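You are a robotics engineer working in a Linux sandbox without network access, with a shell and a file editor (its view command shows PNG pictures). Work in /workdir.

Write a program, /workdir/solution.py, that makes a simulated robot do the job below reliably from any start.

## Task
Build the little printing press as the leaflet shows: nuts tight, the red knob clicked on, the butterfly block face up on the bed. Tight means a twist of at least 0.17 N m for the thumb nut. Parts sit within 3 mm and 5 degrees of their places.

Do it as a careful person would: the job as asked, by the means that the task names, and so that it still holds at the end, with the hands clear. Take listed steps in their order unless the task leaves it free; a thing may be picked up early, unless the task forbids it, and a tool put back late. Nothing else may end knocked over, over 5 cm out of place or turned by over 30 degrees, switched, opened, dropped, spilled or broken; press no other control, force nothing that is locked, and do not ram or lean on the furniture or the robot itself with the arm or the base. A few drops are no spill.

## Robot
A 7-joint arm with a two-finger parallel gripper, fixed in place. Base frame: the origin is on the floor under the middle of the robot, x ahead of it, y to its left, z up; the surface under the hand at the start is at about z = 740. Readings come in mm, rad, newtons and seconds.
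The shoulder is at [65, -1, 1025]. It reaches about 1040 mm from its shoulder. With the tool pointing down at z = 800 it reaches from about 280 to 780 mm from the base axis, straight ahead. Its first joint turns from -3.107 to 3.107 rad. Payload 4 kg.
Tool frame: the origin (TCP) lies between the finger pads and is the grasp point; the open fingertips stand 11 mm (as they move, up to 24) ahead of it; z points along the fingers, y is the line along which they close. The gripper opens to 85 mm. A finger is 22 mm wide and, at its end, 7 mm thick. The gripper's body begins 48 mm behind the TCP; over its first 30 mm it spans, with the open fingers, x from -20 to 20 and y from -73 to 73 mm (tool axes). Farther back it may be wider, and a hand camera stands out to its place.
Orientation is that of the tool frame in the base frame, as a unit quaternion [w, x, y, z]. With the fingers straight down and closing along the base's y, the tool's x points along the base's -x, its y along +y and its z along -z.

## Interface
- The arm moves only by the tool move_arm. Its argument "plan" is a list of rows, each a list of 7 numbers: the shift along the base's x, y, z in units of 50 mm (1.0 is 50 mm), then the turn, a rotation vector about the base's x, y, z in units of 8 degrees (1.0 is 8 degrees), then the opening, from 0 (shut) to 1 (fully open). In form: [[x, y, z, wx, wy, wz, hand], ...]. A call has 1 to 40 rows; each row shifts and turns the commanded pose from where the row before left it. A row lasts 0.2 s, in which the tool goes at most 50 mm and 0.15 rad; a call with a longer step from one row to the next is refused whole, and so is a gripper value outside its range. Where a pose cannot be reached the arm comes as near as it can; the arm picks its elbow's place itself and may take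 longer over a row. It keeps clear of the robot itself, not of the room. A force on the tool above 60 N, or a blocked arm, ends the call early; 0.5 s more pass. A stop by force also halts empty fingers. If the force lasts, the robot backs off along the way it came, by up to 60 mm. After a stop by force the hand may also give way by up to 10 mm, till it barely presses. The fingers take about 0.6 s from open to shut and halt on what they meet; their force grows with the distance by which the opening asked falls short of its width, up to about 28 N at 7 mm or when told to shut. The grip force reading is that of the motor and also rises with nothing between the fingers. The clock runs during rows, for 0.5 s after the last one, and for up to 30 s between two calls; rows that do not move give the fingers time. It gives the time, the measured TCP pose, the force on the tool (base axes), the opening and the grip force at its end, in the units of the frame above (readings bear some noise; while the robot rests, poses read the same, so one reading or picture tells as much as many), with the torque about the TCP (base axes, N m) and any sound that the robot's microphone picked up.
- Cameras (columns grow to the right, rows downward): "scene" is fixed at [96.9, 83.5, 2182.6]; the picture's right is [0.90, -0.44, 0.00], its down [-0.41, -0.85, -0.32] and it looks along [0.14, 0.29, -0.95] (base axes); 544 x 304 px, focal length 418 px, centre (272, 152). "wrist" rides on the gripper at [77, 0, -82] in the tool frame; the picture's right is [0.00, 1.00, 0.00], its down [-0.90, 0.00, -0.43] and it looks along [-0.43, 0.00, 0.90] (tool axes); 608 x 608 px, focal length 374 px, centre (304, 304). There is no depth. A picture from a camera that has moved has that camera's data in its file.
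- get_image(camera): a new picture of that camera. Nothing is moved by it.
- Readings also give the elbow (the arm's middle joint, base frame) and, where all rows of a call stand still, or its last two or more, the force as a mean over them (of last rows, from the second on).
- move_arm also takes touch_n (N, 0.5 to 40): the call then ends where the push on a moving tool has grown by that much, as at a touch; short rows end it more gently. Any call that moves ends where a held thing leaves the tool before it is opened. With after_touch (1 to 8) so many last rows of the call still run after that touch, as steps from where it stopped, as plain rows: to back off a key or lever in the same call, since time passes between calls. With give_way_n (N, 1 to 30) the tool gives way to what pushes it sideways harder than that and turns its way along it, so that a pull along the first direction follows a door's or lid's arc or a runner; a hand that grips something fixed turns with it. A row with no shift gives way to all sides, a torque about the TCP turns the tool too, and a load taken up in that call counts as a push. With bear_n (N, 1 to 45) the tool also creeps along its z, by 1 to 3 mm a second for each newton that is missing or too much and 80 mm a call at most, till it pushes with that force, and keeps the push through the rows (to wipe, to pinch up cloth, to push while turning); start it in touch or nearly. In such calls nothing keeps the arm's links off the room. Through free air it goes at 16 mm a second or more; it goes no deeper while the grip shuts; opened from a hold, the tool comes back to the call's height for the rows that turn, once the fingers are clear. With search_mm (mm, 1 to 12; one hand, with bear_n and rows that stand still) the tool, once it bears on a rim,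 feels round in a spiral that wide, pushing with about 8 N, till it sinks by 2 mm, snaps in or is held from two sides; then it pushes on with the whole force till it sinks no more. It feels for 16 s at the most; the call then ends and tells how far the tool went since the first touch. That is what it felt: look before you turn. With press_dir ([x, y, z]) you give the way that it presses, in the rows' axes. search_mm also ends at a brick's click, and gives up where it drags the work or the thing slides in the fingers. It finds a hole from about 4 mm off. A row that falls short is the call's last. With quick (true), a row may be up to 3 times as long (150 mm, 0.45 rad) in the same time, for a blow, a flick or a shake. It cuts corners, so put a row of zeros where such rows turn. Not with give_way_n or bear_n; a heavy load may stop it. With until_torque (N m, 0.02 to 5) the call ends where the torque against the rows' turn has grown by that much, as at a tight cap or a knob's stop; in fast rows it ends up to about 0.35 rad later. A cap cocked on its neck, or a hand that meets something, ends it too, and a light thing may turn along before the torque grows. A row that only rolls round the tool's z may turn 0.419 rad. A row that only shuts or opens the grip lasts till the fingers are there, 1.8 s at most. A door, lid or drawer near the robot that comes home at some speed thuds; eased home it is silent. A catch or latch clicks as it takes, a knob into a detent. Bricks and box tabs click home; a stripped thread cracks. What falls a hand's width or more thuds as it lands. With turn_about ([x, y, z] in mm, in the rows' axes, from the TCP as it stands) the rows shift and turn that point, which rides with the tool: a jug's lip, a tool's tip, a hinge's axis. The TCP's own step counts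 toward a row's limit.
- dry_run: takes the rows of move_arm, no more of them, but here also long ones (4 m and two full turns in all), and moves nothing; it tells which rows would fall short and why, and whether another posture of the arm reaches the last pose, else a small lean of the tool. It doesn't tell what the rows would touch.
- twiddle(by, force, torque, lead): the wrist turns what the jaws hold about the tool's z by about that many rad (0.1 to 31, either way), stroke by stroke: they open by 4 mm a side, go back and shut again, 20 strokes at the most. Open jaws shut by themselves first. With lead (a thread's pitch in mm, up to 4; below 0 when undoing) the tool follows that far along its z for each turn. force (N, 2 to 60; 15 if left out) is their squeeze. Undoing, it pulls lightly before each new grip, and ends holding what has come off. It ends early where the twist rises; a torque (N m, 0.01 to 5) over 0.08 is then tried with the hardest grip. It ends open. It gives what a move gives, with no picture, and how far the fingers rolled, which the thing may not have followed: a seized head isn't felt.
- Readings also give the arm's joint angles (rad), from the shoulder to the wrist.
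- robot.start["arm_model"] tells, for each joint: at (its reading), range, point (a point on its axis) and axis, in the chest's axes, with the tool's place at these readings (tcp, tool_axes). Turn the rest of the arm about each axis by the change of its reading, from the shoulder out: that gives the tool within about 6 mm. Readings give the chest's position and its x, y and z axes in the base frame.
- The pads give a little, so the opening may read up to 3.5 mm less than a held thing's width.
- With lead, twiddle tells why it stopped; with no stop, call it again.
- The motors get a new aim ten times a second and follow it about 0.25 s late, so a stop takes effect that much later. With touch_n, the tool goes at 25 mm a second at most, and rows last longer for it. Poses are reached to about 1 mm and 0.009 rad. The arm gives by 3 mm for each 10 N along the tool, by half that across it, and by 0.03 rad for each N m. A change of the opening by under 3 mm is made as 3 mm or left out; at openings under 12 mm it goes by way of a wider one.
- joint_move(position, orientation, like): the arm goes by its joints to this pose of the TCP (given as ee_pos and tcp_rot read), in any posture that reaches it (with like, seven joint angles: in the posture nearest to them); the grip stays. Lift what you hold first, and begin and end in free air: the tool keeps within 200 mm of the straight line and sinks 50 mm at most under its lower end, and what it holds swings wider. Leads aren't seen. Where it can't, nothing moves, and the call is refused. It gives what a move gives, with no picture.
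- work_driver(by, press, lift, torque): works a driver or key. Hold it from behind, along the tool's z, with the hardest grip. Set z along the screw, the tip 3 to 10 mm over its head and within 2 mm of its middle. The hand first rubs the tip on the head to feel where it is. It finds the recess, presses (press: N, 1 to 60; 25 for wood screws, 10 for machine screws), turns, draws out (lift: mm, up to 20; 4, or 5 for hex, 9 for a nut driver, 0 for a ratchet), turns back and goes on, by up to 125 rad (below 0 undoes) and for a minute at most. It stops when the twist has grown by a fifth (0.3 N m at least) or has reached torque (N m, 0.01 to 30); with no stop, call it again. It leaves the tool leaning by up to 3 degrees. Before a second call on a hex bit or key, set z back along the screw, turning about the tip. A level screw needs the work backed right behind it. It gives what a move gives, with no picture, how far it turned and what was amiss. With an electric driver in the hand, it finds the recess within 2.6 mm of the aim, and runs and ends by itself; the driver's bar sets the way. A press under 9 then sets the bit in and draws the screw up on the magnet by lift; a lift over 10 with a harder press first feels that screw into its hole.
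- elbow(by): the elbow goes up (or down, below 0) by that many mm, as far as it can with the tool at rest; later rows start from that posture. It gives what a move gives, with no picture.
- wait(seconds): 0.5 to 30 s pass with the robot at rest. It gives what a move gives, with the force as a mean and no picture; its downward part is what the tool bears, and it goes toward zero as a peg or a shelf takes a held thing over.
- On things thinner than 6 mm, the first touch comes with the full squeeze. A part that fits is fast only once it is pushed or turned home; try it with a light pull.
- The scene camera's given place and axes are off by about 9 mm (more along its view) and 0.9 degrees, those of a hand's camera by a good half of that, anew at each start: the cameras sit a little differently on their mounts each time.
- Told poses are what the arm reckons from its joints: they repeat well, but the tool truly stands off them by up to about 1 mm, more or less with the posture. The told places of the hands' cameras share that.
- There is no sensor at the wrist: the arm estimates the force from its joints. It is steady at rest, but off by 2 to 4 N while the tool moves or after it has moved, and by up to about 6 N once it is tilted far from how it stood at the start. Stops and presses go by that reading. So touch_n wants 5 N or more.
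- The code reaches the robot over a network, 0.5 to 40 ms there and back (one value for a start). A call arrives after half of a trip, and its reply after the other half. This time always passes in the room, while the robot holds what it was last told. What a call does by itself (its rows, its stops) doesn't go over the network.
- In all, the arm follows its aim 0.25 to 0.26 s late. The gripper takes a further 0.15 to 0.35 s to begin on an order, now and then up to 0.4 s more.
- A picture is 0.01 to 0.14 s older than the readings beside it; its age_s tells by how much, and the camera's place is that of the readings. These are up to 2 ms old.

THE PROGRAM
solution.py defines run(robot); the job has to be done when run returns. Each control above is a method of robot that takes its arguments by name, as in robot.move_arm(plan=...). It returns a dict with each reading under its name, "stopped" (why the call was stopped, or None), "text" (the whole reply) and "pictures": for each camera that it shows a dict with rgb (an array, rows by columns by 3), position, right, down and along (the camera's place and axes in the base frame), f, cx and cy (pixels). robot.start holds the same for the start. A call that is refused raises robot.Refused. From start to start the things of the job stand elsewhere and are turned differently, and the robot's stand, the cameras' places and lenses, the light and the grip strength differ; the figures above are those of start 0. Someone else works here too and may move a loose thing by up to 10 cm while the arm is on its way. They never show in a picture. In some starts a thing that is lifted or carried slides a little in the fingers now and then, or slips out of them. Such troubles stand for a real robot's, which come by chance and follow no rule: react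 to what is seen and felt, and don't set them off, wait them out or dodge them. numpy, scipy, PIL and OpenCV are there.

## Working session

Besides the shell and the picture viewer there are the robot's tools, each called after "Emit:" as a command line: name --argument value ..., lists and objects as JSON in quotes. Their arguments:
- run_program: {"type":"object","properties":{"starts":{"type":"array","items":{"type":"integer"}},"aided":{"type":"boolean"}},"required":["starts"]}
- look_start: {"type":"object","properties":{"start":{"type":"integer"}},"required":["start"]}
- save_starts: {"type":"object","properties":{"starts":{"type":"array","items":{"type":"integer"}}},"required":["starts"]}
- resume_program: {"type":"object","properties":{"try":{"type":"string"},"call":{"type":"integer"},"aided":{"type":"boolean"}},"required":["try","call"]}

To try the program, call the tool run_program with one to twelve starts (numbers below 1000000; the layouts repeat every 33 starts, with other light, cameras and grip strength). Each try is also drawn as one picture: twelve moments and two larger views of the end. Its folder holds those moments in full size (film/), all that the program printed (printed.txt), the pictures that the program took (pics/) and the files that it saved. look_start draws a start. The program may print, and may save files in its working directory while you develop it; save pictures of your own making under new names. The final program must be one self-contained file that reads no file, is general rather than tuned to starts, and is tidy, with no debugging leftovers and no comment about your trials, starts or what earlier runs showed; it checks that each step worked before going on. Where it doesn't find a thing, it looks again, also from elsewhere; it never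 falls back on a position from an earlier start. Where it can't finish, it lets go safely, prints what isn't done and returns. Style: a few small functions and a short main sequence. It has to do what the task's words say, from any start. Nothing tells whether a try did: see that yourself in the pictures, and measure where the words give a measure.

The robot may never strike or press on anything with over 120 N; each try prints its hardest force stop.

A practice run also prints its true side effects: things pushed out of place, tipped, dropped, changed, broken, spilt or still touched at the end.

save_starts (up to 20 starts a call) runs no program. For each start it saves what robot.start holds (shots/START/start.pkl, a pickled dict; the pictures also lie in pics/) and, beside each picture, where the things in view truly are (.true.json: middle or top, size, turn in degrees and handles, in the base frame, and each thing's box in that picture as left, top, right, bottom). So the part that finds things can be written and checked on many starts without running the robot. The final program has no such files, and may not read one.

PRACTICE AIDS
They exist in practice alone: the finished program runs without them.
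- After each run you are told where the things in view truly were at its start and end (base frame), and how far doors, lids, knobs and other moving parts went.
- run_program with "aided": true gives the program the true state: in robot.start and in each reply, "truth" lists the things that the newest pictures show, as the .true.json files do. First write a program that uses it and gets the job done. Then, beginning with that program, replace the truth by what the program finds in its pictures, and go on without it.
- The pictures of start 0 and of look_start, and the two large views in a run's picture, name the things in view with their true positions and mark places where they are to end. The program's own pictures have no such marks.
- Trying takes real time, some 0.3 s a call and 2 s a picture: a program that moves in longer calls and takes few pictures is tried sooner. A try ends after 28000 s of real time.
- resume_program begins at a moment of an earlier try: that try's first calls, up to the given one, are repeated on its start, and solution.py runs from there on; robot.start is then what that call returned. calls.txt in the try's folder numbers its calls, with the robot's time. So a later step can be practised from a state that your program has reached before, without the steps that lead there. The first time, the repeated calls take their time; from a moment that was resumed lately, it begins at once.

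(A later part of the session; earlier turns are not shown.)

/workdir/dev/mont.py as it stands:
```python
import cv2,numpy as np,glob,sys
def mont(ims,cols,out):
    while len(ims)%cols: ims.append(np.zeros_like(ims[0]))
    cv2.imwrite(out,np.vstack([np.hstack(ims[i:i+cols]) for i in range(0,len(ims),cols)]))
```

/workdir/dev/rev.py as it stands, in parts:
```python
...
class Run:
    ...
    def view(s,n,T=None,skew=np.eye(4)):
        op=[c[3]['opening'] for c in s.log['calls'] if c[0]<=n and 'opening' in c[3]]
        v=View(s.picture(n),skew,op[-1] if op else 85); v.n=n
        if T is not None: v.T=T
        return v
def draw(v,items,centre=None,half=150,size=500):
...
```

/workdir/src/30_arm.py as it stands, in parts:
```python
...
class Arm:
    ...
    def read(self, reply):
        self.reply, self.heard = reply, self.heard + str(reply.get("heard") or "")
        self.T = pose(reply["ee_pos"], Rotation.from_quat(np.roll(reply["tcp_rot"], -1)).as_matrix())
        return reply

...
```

Emit:
run_program --starts '[265,266,267,268,280,283,286,288,290,295]' --aided true

```text
start 265: the program ran to its end; ended at 7106 s after 3269 calls; force stops 0; side effects: none; picture: runs/029_start265/film.png
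truly, at the start (base frame, mm): press base middle [497.0, 398.0, 813.0], turned 143.0 degrees; side frame middle [607.0, 552.0, 795.0], turned 82.0 degrees; bearing block middle [325.0, 649.0, 760.0], turned 155.0 degrees; bridge bar middle [305.0, 574.0, 754.0], turned 54.0 degrees; side frame middle [754.0, 360.0, 795.0], turned 130.0 degrees; bearing block middle [515.0, 211.0, 760.0], turned 110.0 degrees; bridge bar middle [697.0, 255.0, 754.0], turned -36.0 degrees; drive roller middle [596.0, 220.0, 774.0], turned -136.0 degrees; top roller middle [266.0, 549.0, 774.0], turned -136.0 degrees; press bed middle [372.0, 478.0, 753.0], turned -43.0 degrees; butterfly printing block middle [629.0, 281.0, 754.0], turned -128.0 degrees; thumb nut middle [260.0, 678.0, 755.0], turned 171.0 degrees; thumb nut middle [179.0, 537.0, 755.0], turned -91.0 degrees; thumb nut middle [752.0, 124.0, 755.0], turned 20.0 degrees; thumb nut middle [758.0, 250.0, 755.0], turned 173.0 degrees; drive knob middle [693.0, 123.0, 781.0], turned -135.0 degrees
truly, at the end (base frame, mm): press base middle [497.0, 398.0, 813.0], turned 143.0 degrees; side frame middle [533.0, 372.0, 811.0], turned 143.0 degrees; bearing block middle [185.0, 589.0, 760.0], turned 168.0 degrees; bridge bar middle [425.0, 606.0, 754.0], turned 68.0 degrees; side frame middle [462.0, 425.0, 811.0], turned 142.0 degrees; bearing block middle [515.0, 211.0, 760.0], turned 110.0 degrees; bridge bar middle [697.0, 255.0, 754.0], turned -36.0 degrees; drive roller middle [491.0, 403.0, 790.0], turned 53.0 degrees; top roller middle [357.0, 563.0, 764.0], turned -178.0 degrees; press bed middle [389.0, 446.0, 753.0], turned -34.0 degrees; butterfly printing block middle [629.0, 281.0, 754.0], turned -128.0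 degrees; thumb nut middle [611.0, 146.0, 755.0], turned 172.0 degrees; thumb nut middle [179.0, 537.0, 755.0], turned -91.0 degrees; thumb nut middle [752.0, 124.0, 755.0], turned 20.0 degrees; thumb nut middle [758.0, 250.0, 755.0], turned 173.0 degrees; drive knob middle [693.0, 123.0, 781.0], turned -135.0 degrees
Stopped: the bed can't be taken. Not done: bed, top roller, bearing block, bearing block, bridge bar, bridge bar, thumb nut, thumb nut, thumb nut, thumb nut, knob, butterfly block
20 troubles

start 266: the program ran to its end; ended at 1928 s after 727 calls; force stops 0; side effects: press bearing0 was dropped, not set down; press bed was dropped, not set down; press frame1 was dropped, not set down; picture: runs/029_start266/film.png
truly, at the start (base frame, mm): press base middle [487.0, 430.0, 813.0], turned 137.0 degrees; side frame middle [553.0, 531.0, 795.0], turned 43.0 degrees; bearing block middle [282.0, 669.0, 760.0], turned 72.0 degrees; bridge bar middle [256.0, 728.0, 754.0], turned 133.0 degrees; side frame middle [576.0, 289.0, 795.0], turned 40.0 degrees; bearing block middle [562.0, 115.0, 760.0], turned -158.0 degrees; bridge bar middle [712.0, 351.0, 754.0], turned -129.0 degrees; drive roller middle [529.0, 222.0, 774.0], turned -134.0 degrees; top roller middle [187.0, 539.0, 774.0], turned -134.0 degrees; press bed middle [295.0, 472.0, 753.0], turned -41.0 degrees; butterfly printing block middle [606.0, 51.0, 754.0], turned -162.0 degrees; thumb nut middle [102.0, 557.0, 755.0], turned 143.0 degrees; thumb nut middle [363.0, 295.0, 755.0], turned 130.0 degrees; thumb nut middle [428.0, 231.0, 755.0], turned 29.0 degrees; thumb nut middle [453.0, 189.0, 755.0], turned -147.0 degrees; drive knob middle [630.0, 130.0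, 781.0], turned -133.0 degrees
truly, at the end (base frame, mm): press base middle [487.0, 430.0, 813.0], turned 137.0 degrees; side frame middle [455.0, 460.0, 811.0], turned 137.0 degrees; bearing block middle [454.0, 460.0, 846.0], turned 137.0 degrees; bridge bar middle [454.0, 461.0, 863.0], turned -43.0 degrees; side frame middle [520.0, 399.0, 811.0], turned -43.0 degrees; bearing block middle [520.0, 399.0, 846.0], turned -43.0 degrees; bridge bar middle [519.0, 399.0, 863.0], turned -43.0 degrees; drive roller middle [483.0, 434.0, 790.0], turned 46.0 degrees; top roller middle [486.0, 430.0, 828.0], turned 47.0 degrees; press bed middle [488.0, 430.0, 809.0], turned -43.0 degrees; butterfly printing block middle [525.0, 470.0, 818.0], turned 137.0 degrees; thumb nut middle [471.0, 478.0, 874.0], turned 118.0 degrees; thumb nut middle [536.0, 417.0, 874.0], turned 112.0 degrees; thumb nut middle [437.0, 442.0, 874.0], turned 69.0 degrees; thumb nut middle [502.0, 381.0, 874.0], turned -137.0 degrees; drive knob middle [440.0, 475.0, 790.0], turned 46.0 degrees
5 troubles

start 267: the program ran to its end; ended at 1858 s after 690 calls; force stops 0; side effects: none; picture: runs/029_start267/film.png
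truly, at the start (base frame, mm): press base middle [374.0, 85.0, 813.0], turned -88.0 degrees; side frame middle [510.0, 286.0, 795.0], turned -91.0 degrees; bearing block middle [315.0, 341.0, 760.0], turned 164.0 degrees; bridge bar middle [604.0, 483.0, 753.0], turned -132.0 degrees; side frame middle [604.0, -89.0, 795.0], turned -10.0 degrees; bearing block middle [449.0, -60.0, 760.0], turned 87.0 degrees; bridge bar middle [517.0, -64.0, 754.0], turned -77.0 degrees; drive roller middle [377.0, -116.0, 774.0], turned 179.0 degrees; top roller middle [377.0, 350.0, 774.0], turned 179.0 degrees; press bed middle [401.0, 225.0, 753.0], turned -88.0 degrees; thumb nut middle [363.0, 510.0, 746.0], turned -70.0 degrees; thumb nut middle [607.0, 355.0, 755.0], turned -107.0 degrees; thumb nut middle [450.0, -172.0, 755.0], turned 67.0 degrees; thumb nut middle [587.0, -174.0, 755.0], turned 130.0 degrees; drive knob middle [377.0, -253.0, 781.0], turned 180.0 degrees; press board middle [461.0, 90.0, 753.0], turned -90.0 degrees
truly, at the end (base frame, mm): press base middle [374.0, 85.0, 813.0], turned -88.0 degrees; side frame middle [373.0, 130.0, 811.0], turned -88.0 degrees; bearing block middle [376.0, 41.0, 846.0], turned 92.0 degrees; bridge bar middle [375.0, 41.0, 863.0], turned 92.0 degrees; side frame middle [376.0, 41.0, 811.0], turned 92.0 degrees; bearing block middle [373.0, 129.0, 846.0], turned 92.0 degrees; bridge bar middle [372.0, 129.0, 863.0], turned -88.0 degrees; drive roller middle [375.0, 78.0, 790.0], turned -179.0 degrees; top roller middle [375.0, 86.0, 828.0], turned -178.0 degrees; press bed middle [375.0, 85.0, 809.0], turned -88.0 degrees; butterfly printing block middle [319.0, 83.0, 818.0], turned -88.0 degrees; thumb nut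 middle [350.0, 40.0, 874.0], turned -150.0 degrees; thumb nut middle [348.0, 129.0, 874.0], turned -122.0 degrees; thumb nut middle [400.0, 41.0, 874.0], turned 84.0 degrees; thumb nut middle [397.0, 130.0, 874.0], turned 139.0 degrees; drive knob middle [376.0, 19.0, 790.0], turned -179.0 degrees
4 troubles

start 268: the program ran to its end; ended at 2676 s after 1154 calls; force stops 0; side effects: press frame1 was dropped, not set down; press bearing1 was dropped, not set down; press bearing0 was dropped, not set down; picture: runs/029_start268/film.png
truly, at the start (base frame, mm): press base middle [390.0, 375.0, 813.0], turned -45.0 degrees; side frame middle [248.0, 569.0, 795.0], turned -129.0 degrees; bearing block middle [267.0, 630.0, 760.0], turned -150.0 degrees; bridge bar middle [234.0, 694.0, 754.0], turned -15.0 degrees; side frame middle [580.0, 247.0, 795.0], turned 77.0 degrees; bearing block middle [485.0, 57.0, 760.0], turned 51.0 degrees; bridge bar middle [507.0, 179.0, 754.0], turned -128.0 degrees; drive roller middle [454.0, 149.0, 774.0], turned -135.0 degrees; top roller middle [125.0, 478.0, 774.0], turned -135.0 degrees; press bed middle [231.0, 407.0, 753.0], turned -43.0 degrees; butterfly printing block middle [443.0, 247.0, 754.0], turned -51.0 degrees; thumb nut middle [29.0, 617.0, 746.0], turned -3.0 degrees; thumb nut middle [361.0, 614.0, 746.0], turned -128.0 degrees; thumb nut middle [621.0, 88.0, 755.0], turned 105.0 degrees; thumb nut middle [401.0, 117.0, 755.0], turned -175.0 degrees; drive knob middle [552.0, 53.0, 781.0], turned -135.0 degrees
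truly, at the end (base frame, mm): press base middle [390.0, 375.0, 813.0], turned -45.0 degrees; side frame middle [358.0, 407.0, 811.0], turned -45.0 degrees; bearing block middle [358.0, 408.0, 846.0], turned 135.0 degrees; bridge bar middle [357.0, 407.0, 863.0], turned -45.0 degrees; side frame middle [421.0, 344.0, 811.0], turned -45.0 degrees; bearing block middle [422.0, 344.0, 846.0], turned 135.0 degrees; bridge bar middle [420.0, 344.0, 863.0], turned -45.0 degrees; drive roller middle [395.0, 370.0, 790.0], turned -135.0 degrees; top roller middle [390.0, 376.0, 828.0], turned -135.0 degrees; press bed middle [390.0, 376.0, 809.0], turned -45.0 degrees; butterfly printing block middle [351.0, 337.0, 818.0], turned -45.0 degrees; thumb nut middle [376.0, 425.0, 874.0], turned -61.0 degrees; thumb nut middle [340.0, 389.0, 874.0], turned -125.0 degrees; thumb nut middle [403.0, 326.0, 874.0], turned -143.0 degrees; thumb nut middle [439.0, 362.0, 874.0], turned -60.0 degrees; drive knob middle [437.0, 329.0, 790.0], turned -135.0 degrees
12 troubles

start 280: the program ran to its end; ended at 944 s after 452 calls; force stops 0; side effects: press frame0 was dropped, not set down; press bed was dropped, not set down; press frame1 was dropped, not set down; picture: runs/029_start280/film.png
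truly, at the start (base frame, mm): press base middle [524.0, -78.0, 813.0], turned -89.0 degrees; side frame middle [521.0, 112.0, 795.0], turned 169.0 degrees; bearing block middle [437.0, 186.0, 760.0], turned 52.0 degrees; bridge bar middle [637.0, 316.0, 745.0], turned 29.0 degrees; side frame middle [295.0, -213.0, 795.0], turned 159.0 degrees; bearing block middle [456.0, -211.0, 760.0], turned 54.0 degrees; bridge bar middle [544.0, -406.0, 754.0], turned -156.0 degrees; drive roller middle [361.0, -265.0, 774.0], turned -179.0 degrees; top roller middle [355.0, 200.0, 774.0], turned 180.0 degrees; press bed middle [381.0, 76.0, 753.0], turned -87.0 degrees; butterfly printing block middle [430.0, -270.0, 754.0], turned 179.0 degrees; thumb nut middle [482.0, 292.0, 755.0], turned -76.0 degrees; thumb nut middle [308.0, 155.0, 755.0], turned -39.0 degrees; thumb nut middle [580.0, -212.0, 755.0], turned 17.0 degrees; thumb nut middle [307.0, -439.0, 755.0], turned 34.0 degrees; drive knob middle [364.0, -402.0, 781.0], turned -179.0 degrees
truly, at the end (base frame, mm): press base middle [524.0, -78.0, 813.0], turned -89.0 degrees; side frame middle [524.0, -34.0, 811.0], turned 92.0 degrees; bearing block middle [437.0, 186.0, 760.0], turned 52.0 degrees; bridge bar middle [637.0, 316.0, 745.0], turned 29.0 degrees; side frame middle [526.0, -123.0, 811.0], turned -88.0 degrees; bearing block middle [456.0, -211.0, 760.0], turned 54.0 degrees; bridge bar middle [544.0, -406.0, 754.0], turned -156.0 degrees; drive roller middle [525.0, -85.0, 790.0], turned -178.0 degrees; top roller middle [355.0, 201.0, 774.0], turned -180.0 degrees; press bed middle [438.0, 36.0, 753.0], turned -88.0 degrees; butterfly printing block middle [430.0, -270.0, 754.0], turned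 179.0 degrees; thumb nut middle [482.0, 292.0, 755.0], turned -76.0 degrees; thumb nut middle [308.0, 155.0, 755.0], turned -39.0 degrees; thumb nut middle [580.0, -212.0, 755.0], turned 17.0 degrees; thumb nut middle [307.0, -439.0, 755.0], turned 34.0 degrees; drive knob middle [364.0, -402.0, 781.0], turned -179.0 degrees
Stopped: the bed can't be taken. Not done: bed, top roller, bearing block, bearing block, bridge bar, bridge bar, thumb nut, thumb nut, thumb nut, thumb nut, knob, butterfly block
13 troubles

start 283: the program ran to its end; ended at 2156 s after 855 calls; force stops 0; side effects: none; picture: runs/029_start283/film.png
truly, at the start (base frame, mm): press base middle [496.0, 411.0, 813.0], turned -45.0 degrees; side frame middle [477.0, 560.0, 795.0], turned -28.0 degrees; bearing block middle [272.0, 758.0, 751.0], turned 18.0 degrees; bridge bar middle [165.0, 471.0, 754.0], turned 42.0 degrees; side frame middle [655.0, 383.0, 795.0], turned -70.0 degrees; bearing block middle [677.0, 321.0, 760.0], turned -85.0 degrees; bridge bar middle [785.0, 259.0, 754.0], turned 131.0 degrees; drive roller middle [561.0, 184.0, 774.0], turned -135.0 degrees; top roller middle [231.0, 514.0, 774.0], turned -136.0 degrees; press bed middle [337.0, 443.0, 753.0], turned -43.0 degrees; butterfly printing block middle [731.0, 274.0, 754.0], turned -41.0 degrees; thumb nut middle [160.0, 585.0, 755.0], turned 41.0 degrees; thumb nut middle [361.0, 310.0, 755.0], turned 98.0 degrees; thumb nut middle [635.0, 281.0, 755.0], turned -66.0 degrees; thumb nut middle [692.0, 63.0, 755.0], turned 157.0 degrees; drive knob middle [658.0, 88.0, 781.0], turned -135.0 degrees
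truly, at the end (base frame, mm): press base middle [496.0, 411.0, 813.0], turned -45.0 degrees; side frame middle [464.0, 443.0, 811.0], turned 135.0 degrees; bearing block middle [527.0, 380.0, 846.0], turned -45.0 degrees; bridge bar middle [464.0, 443.0, 863.0], turned -45.0 degrees; side frame middle [527.0, 380.0, 811.0], turned 135.0 degrees; bearing block middle [464.0, 443.0, 846.0], turned -45.0 degrees; bridge bar middle [527.0, 379.0, 863.0], turned -45.0 degrees; drive roller middle [501.0, 407.0, 790.0], turned -135.0 degrees; top roller middle [495.0, 411.0, 828.0], turned 45.0 degrees; press bed middle [497.0, 412.0, 809.0], turned -45.0 degrees; butterfly printing block middle [457.0, 373.0, 818.0], turned -45.0 degrees; thumb nut middle [482.0, 460.0, 874.0], turned -12.0 degrees; thumb nut middle [446.0, 425.0, 874.0], turned 81.0 degrees; thumb nut middle [545.0, 397.0, 874.0], turned -21.0 degrees; thumb nut middle [509.0, 362.0, 874.0], turned -167.0 degrees; drive knob middle [542.0, 365.0, 790.0], turned -135.0 degrees
6 troubles

start 286: the program ran to its end; ended at 2098 s after 826 calls; force stops 0; side effects: none; picture: runs/029_start286/film.png
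truly, at the start (base frame, mm): press base middle [496.0, 411.0, 813.0], turned -45.0 degrees; side frame middle [399.0, 624.0, 795.0], turned -162.0 degrees; bearing block middle [169.0, 467.0, 760.0], turned -100.0 degrees; bridge bar middle [280.0, 563.0, 754.0], turned -164.0 degrees; side frame middle [627.0, 334.0, 795.0], turned -157.0 degrees; bearing block middle [795.0, 180.0, 760.0], turned 119.0 degrees; bridge bar middle [567.0, 35.0, 747.0], turned -140.0 degrees; drive roller middle [561.0, 184.0, 774.0], turned -135.0 degrees; top roller middle [231.0, 514.0, 774.0], turned -135.0 degrees; press bed middle [301.0, 426.0, 753.0], turned 133.0 degrees; butterfly printing block middle [732.0, 204.0, 754.0], turned 136.0 degrees; thumb nut middle [206.0, 608.0, 755.0], turned -162.0 degrees; thumb nut middle [305.0, 752.0, 755.0], turned -36.0 degrees; thumb nut middle [615.0, 195.0, 755.0], turned 34.0 degrees; thumb nut middle [684.0, 148.0, 755.0], turned 75.0 degrees; drive knob middle [658.0, 88.0, 781.0], turned -135.0 degrees
truly, at the end (base frame, mm): press base middle [496.0, 411.0, 813.0], turned -45.0 degrees; side frame middle [464.0, 443.0, 811.0], turned -45.0 degrees; bearing block middle [464.0, 442.0, 846.0], turned 135.0 degrees; bridge bar middle [465.0, 442.0, 863.0], turned 135.0 degrees; side frame middle [527.0, 379.0, 811.0], turned -45.0 degrees; bearing block middle [527.0, 380.0, 846.0], turned 135.0 degrees; bridge bar middle [527.0, 379.0, 863.0], turned -45.0 degrees; top roller middle [495.0, 411.0, 828.0], turned 45.0 degrees; press bed middle [497.0, 411.0, 809.0], turned 135.0 degrees; butterfly printing block middle [457.0, 373.0, 818.0], turned -45.0 degrees; thumb nut middle [482.0, 460.0, 874.0], turned 150.0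 degrees; thumb nut middle [509.0, 362.0, 874.0], turned -96.0 degrees; thumb nut middle [446.0, 425.0, 874.0], turned 41.0 degrees; thumb nut middle [545.0, 397.0, 874.0], turned 75.0 degrees; drive knob middle [542.0, 364.0, 790.0], turned -135.0 degrees; press board middle [474.0, 390.0, 753.0], turned -45.0 degrees
5 troubles

start 288: the program ran to its end; ended at 993 s after 439 calls; force stops 0; side effects: none; picture: runs/029_start288/film.png
truly, at the start (base frame, mm): press base middle [480.0, 459.0, 813.0], turned -41.0 degrees; side frame middle [437.0, 624.0, 795.0], turned 119.0 degrees; bearing block middle [86.0, 531.0, 751.0], turned -151.0 degrees; bridge bar middle [242.0, 735.0, 754.0], turned 86.0 degrees; side frame middle [651.0, 418.0, 795.0], turned -91.0 degrees; bearing block middle [735.0, 177.0, 760.0], turned -65.0 degrees; bridge bar middle [573.0, 303.0, 754.0], turned 90.0 degrees; drive roller middle [525.0, 220.0, 774.0], turned -136.0 degrees; top roller middle [196.0, 549.0, 774.0], turned -136.0 degrees; press bed middle [349.0, 363.0, 753.0], turned 56.0 degrees; butterfly printing block middle [519.0, 117.0, 754.0], turned 123.0 degrees; thumb nut middle [170.0, 675.0, 755.0], turned 68.0 degrees; thumb nut middle [186.0, 477.0, 755.0], turned 104.0 degrees; thumb nut middle [653.0, 273.0, 755.0], turned 66.0 degrees; thumb nut middle [608.0, 199.0, 755.0], turned 78.0 degrees; drive knob middle [622.0, 123.0, 781.0], turned -135.0 degrees
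truly, at the end (base frame, mm): press base middle [480.0, 459.0, 813.0], turned -41.0 degrees; side frame middle [446.0, 488.0, 811.0], turned -42.0 degrees; bearing block middle [86.0, 531.0, 751.0], turned -151.0 degrees; bridge bar middle [242.0, 735.0, 754.0], turned 86.0 degrees; side frame middle [513.0, 430.0, 811.0], turned -41.0 degrees; bearing block middle [735.0, 177.0, 760.0], turned -64.0 degrees; bridge bar middle [573.0, 303.0, 754.0], turned 90.0 degrees; drive roller middle [485.0, 455.0, 790.0], turned -131.0 degrees; top roller middle [196.0, 549.0, 774.0], turned -136.0 degrees; press bed middle [390.0, 356.0, 786.0], turned 143.0 degrees; butterfly printing block middle [519.0, 117.0, 754.0], turned 123.0 degrees; thumb nut middle [170.0, 675.0, 755.0], turned 68.0 degrees; thumb nut middle [186.0, 477.0, 755.0], turned 104.0 degrees; thumb nut middle [653.0, 273.0, 755.0], turned 66.0 degrees; thumb nut middle [608.0, 199.0, 755.0], turned 78.0 degrees; drive knob middle [622.0, 123.0, 781.0], turned -135.0 degrees
Stopped: the bed is no longer where it was. Not done: bed, top roller, bearing block, bearing block, bridge bar, bridge bar, thumb nut, thumb nut, thumb nut, thumb nut, knob, butterfly block
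12 troubles

start 290: the program ran to its end; ended at 2108 s after 853 calls; force stops 0; side effects: none; picture: runs/029_start290/film.png
truly, at the start (base frame, mm): press base middle [339.0, 410.0, 813.0], turned -44.0 degrees; side frame middle [290.0, 601.0, 795.0], turned -79.0 degrees; bearing block middle [427.0, 539.0, 751.0], turned 137.0 degrees; bridge bar middle [215.0, 643.0, 754.0], turned -56.0 degrees; side frame middle [539.0, 305.0, 795.0], turned -36.0 degrees; bearing block middle [340.0, 144.0, 760.0], turned 58.0 degrees; bridge bar middle [542.0, 162.0, 754.0], turned 132.0 degrees; drive roller middle [409.0, 185.0, 774.0], turned -134.0 degrees; top roller middle [72.0, 506.0, 774.0], turned -134.0 degrees; press bed middle [179.0, 438.0, 753.0], turned -42.0 degrees; butterfly printing block middle [421.0, 279.0, 754.0], turned -32.0 degrees; thumb nut middle [84.0, 634.0, 755.0], turned -143.0 degrees; thumb nut middle [159.0, 766.0, 755.0], turned -84.0 degrees; thumb nut middle [399.0, 108.0, 755.0], turned -36.0 degrees; thumb nut middle [641.0, 206.0, 755.0], turned -146.0 degrees; drive knob middle [509.0, 91.0, 781.0], turned -134.0 degrees
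truly, at the end (base frame, mm): press base middle [339.0, 410.0, 813.0], turned -44.0 degrees; side frame middle [307.0, 441.0, 811.0], turned -44.0 degrees; bearing block middle [308.0, 441.0, 846.0], turned 136.0 degrees; bridge bar middle [307.0, 440.0, 863.0], turned -44.0 degrees; side frame middle [372.0, 380.0, 811.0], turned 136.0 degrees; bearing block middle [371.0, 380.0, 846.0], turned 136.0 degrees; bridge bar middle [371.0, 380.0, 863.0], turned 136.0 degrees; drive roller middle [344.0, 406.0, 790.0], turned -134.0 degrees; top roller middle [339.0, 411.0, 828.0], turned -134.0 degrees; press bed middle [339.0, 410.0, 809.0], turned -44.0 degrees; butterfly printing block middle [301.0, 370.0, 818.0], turned -44.0 degrees; thumb nut middle [289.0, 423.0, 874.0], turned 174.0 degrees; thumb nut middle [324.0, 459.0, 874.0], turned 80.0 degrees; thumb nut middle [388.0, 397.0, 874.0], turned -62.0 degrees; thumb nut middle [354.0, 361.0, 874.0], turned -168.0 degrees; drive knob middle [386.0, 365.0, 790.0], turned -134.0 degrees
8 troubles

start 295: the program ran to its end; ended at 4384 s after 1686 calls; force stops 0; side effects: press bearing1 was dropped, not set down; press frame1 was dropped, not set down; press bearing0 was dropped, not set down; picture: runs/029_start295/film.png
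truly, at the start (base frame, mm): press base middle [496.0, 411.0, 813.0], turned -45.0 degrees; side frame middle [415.0, 655.0, 795.0], turned 37.0 degrees; bearing block middle [337.0, 728.0, 760.0], turned -179.0 degrees; bridge bar middle [284.0, 661.0, 754.0], turned 21.0 degrees; side frame middle [731.0, 305.0, 795.0], turned -142.0 degrees; bearing block middle [482.0, 175.0, 760.0], turned -78.0 degrees; bridge bar middle [620.0, 337.0, 754.0], turned 164.0 degrees; drive roller middle [561.0, 184.0, 774.0], turned -135.0 degrees; top roller middle [231.0, 514.0, 774.0], turned -135.0 degrees; press bed middle [337.0, 443.0, 753.0], turned -43.0 degrees; butterfly printing block middle [576.0, 62.0, 754.0], turned 67.0 degrees; thumb nut middle [213.0, 690.0, 752.0], turned -79.0 degrees; thumb nut middle [209.0, 474.0, 755.0], turned 109.0 degrees; thumb nut middle [675.0, 161.0, 755.0], turned -50.0 degrees; thumb nut middle [709.0, 248.0, 755.0], turned -1.0 degrees; drive knob middle [658.0, 88.0, 781.0], turned -135.0 degrees
truly, at the end (base frame, mm): press base middle [495.0, 412.0, 813.0], turned -45.0 degrees; side frame middle [463.0, 443.0, 811.0], turned 135.0 degrees; bearing block middle [526.0, 380.0, 846.0], turned 135.0 degrees; bridge bar middle [526.0, 380.0, 863.0], turned -45.0 degrees; side frame middle [526.0, 380.0, 811.0], turned 135.0 degrees; bearing block middle [463.0, 443.0, 846.0], turned 135.0 degrees; bridge bar middle [463.0, 443.0, 863.0], turned 135.0 degrees; drive roller middle [500.0, 406.0, 790.0], turned -135.0 degrees; top roller middle [494.0, 411.0, 828.0], turned 45.0 degrees; press bed middle [495.0, 412.0, 809.0], turned -45.0 degrees; butterfly printing block middle [456.0, 373.0, 818.0], turned -45.0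 degrees; thumb nut middle [509.0, 363.0, 874.0], turned -13.0 degrees; thumb nut middle [446.0, 426.0, 874.0], turned 96.0 degrees; thumb nut middle [481.0, 461.0, 874.0], turned -126.0 degrees; thumb nut middle [544.0, 398.0, 874.0], turned -2.0 degrees; press board middle [474.0, 390.0, 753.0], turned -45.0 degrees
21 troubles
```

```bash
cd /workdir; for s in 265 280 288; do echo == $s; grep "DROP\|TROUBLE\|shift\|examine bed" runs/029_start$s/notes.txt | cut -c1-110 | head -22; done; cat > dev/last.py <<'EOF'
exec(open('/workdir/dev/rev.py').read())
# last.py RUN:n ... whole pictures without overlays
ims=[]
for a in sys.argv[3:]:
    name,n=a.split(':'); r=Run(name); n=max(m for m in r.ns if m<=int(n)); ims.append(draw(r.view(n),[],None,304,int(sys.argv[1])))
mont(ims,int(sys.argv[2]),'/workdir/pics/a.png')
EOF
```

```text
== 265
41 t115 shift side frame 72 0 15 15
63 t164 shift side frame 14 0 10 10
114 t263 DROP side frame [182. -31. 240.]
114 t263 TROUBLE side frame dropped
145 t339 shift bearing block 21 0 0 0
185 t429 shift thumb nut 23 0 0 0
222 t533 examine bed bed 0.76 332 [-0.   0.2  1. ] 1
222 t533 shift bed 58 0 0 0
258 t622 examine bed bed 0.73 288 [0.1 0.7 1. ] 0
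258 t622 shift bed 58 0 0 0
294 t708 examine bed bed 0.72 265 [-0.   0.5  1.1] 0
294 t708 shift bed 58 0 0 0
330 t793 examine bed bed 0.7 246 [0.1 0.7 1. ] 0
330 t793 shift bed 58 0 0 0
366 t882 examine bed bed 0.72 279 [0.5 0.9 0.8] 1
366 t882 shift bed 58 0 0 0
381 t906 TROUBLE side frame the side frame can't be taken
422 t1015 examine bed bed 0.73 296 [-0.3 -0.1  0.9] 0
422 t1015 shift bed 58 0 0 0
460 t1104 examine bed bed 0.71 265 [-0.2  0.7  1.3] 0
460 t1104 shift bed 58 0 0 0
496 t1188 examine bed bed 0.64 181 [-0.   0.7  1.1] 0
== 280
50 t132 DROP side frame [-174.    3.  239.]
50 t132 TROUBLE side frame dropped
105 t234 DROP side frame [ 123. -168.  239.]
105 t234 TROUBLE side frame dropped
131 t293 shift side frame 72 0 35 55
197 t418 examine bed bed 0.85 464 [-0.1 -0.1  0.1] 1
209 t438 DROP bed [-117.  -38.  174.]
209 t438 TROUBLE bed dropped
233 t485 examine bed bed 0.79 388 [ 0.4 -0.   1.1] 0
233 t485 TROUBLE bed the bed can't be taken
257 t538 examine bed bed 0.8 403 [-0.1  0.2  0.2] 0
257 t538 TROUBLE bed the bed can't be taken
281 t589 examine bed bed 0.8 403 [-0.1 -0.1  0.8] 0
281 t589 TROUBLE bed the bed can't be taken
305 t637 examine bed bed 0.8 407 [-0.1 -0.3  0. ] 0
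305 t637 TROUBLE bed the bed can't be taken
331 t692 examine bed bed 0.8 398 [-0.1  0.   0. ] 0
331 t692 TROUBLE bed the bed can't be taken
355 t743 examine bed bed 0.79 391 [ 0.  -0.2  0.7] 0
355 t743 TROUBLE bed the bed can't be taken
379 t795 examine bed bed 0.81 417 [-0.  -0.3  0.2] 0
379 t795 TROUBLE bed the bed can't be taken
== 288
41 t115 shift side frame 72 0 10 10
71 t171 DROP side frame [-128.  -50.  240.]
71 t171 TROUBLE side frame dropped
120 t267 shift side frame 72 0 10 10
188 t406 examine bed bed 0.82 376 [ 0.  -0.2 -0.3] 3
198 t426 DROP bed [ -49. -106.  174.]
198 t426 TROUBLE bed dropped
222 t486 examine bed bed 0.42 24 [  6.3 -11.7 -13.7] 10
222 t486 TROUBLE bed the bed is no longer where it was
246 t546 examine bed bed 0.45 34 [ 14.9 -16.2  -5.2] 11
246 t546 TROUBLE bed the bed is no longer where it was
270 t594 examine bed bed 0.47 44 [ 19.8 -19.2  -2. ] 5
270 t594 TROUBLE bed the bed is no longer where it was
294 t658 examine bed bed 0.4 25 [-3.8  4.9 -3.2] 9
294 t658 TROUBLE bed the bed is no longer where it was
318 t708 examine bed bed 0.45 34 [ 14.7 -12.8  -0.9] 11
318 t708 TROUBLE bed the bed is no longer where it was
342 t769 examine bed bed 0.46 42 [-2.6  3.8 -1.6] 11
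342 t769 TROUBLE bed the bed is no longer where it was
366 t826 examine bed bed 0.46 42 [-4.7  4.  -3.9] 11
366 t826 TROUBLE bed the bed is no longer where it was
390 t882 examine bed bed 0.44 31 [-4.2  1.3 -8.2] 9
```

```bash
cd /workdir && ls && wc -l src/*
```

```text
build.sh
dev
pics
runs
shots
solution.py
src
src_024
src_025
start0
tab.py
tab2.py
  154 src/10_geometry.py
  128 src/20_parts.py
  139 src/30_arm.py
  134 src/40_fit.py
  145 src/45_detect.py
  155 src/50_cell.py
  141 src/60_plan.py
  330 src/70_skills.py
   53 src/80_main.py
 1379 total
Base plate stands on feet (z3.7..15.3); cradles 16 high at x 200,-260,341; bearing model refined; strokes int8 (271 MB peak). dev/end.py RUN = true end offsets; dev/m_drop.py = drop test; real slides ~2.3mm down or ~10deg
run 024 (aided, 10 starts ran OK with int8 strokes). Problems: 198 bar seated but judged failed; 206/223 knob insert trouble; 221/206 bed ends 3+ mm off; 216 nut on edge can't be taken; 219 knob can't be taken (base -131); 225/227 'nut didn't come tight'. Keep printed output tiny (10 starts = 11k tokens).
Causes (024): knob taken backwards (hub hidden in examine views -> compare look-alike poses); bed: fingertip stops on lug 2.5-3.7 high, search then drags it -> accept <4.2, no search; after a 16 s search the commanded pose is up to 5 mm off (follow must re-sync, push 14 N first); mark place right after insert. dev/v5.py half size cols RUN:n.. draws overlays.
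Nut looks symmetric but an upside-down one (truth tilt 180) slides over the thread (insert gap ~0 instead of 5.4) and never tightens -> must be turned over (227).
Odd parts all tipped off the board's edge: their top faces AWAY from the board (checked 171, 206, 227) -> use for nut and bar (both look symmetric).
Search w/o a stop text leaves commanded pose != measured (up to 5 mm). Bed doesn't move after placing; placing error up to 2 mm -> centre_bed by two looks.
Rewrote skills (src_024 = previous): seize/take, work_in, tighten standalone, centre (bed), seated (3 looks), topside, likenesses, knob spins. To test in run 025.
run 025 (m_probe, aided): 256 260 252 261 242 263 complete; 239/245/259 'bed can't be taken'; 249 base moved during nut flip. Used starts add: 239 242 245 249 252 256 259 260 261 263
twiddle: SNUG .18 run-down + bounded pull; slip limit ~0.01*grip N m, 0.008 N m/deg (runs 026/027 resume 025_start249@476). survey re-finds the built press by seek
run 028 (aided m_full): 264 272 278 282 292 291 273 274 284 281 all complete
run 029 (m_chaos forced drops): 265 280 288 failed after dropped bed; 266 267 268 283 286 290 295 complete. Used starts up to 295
```

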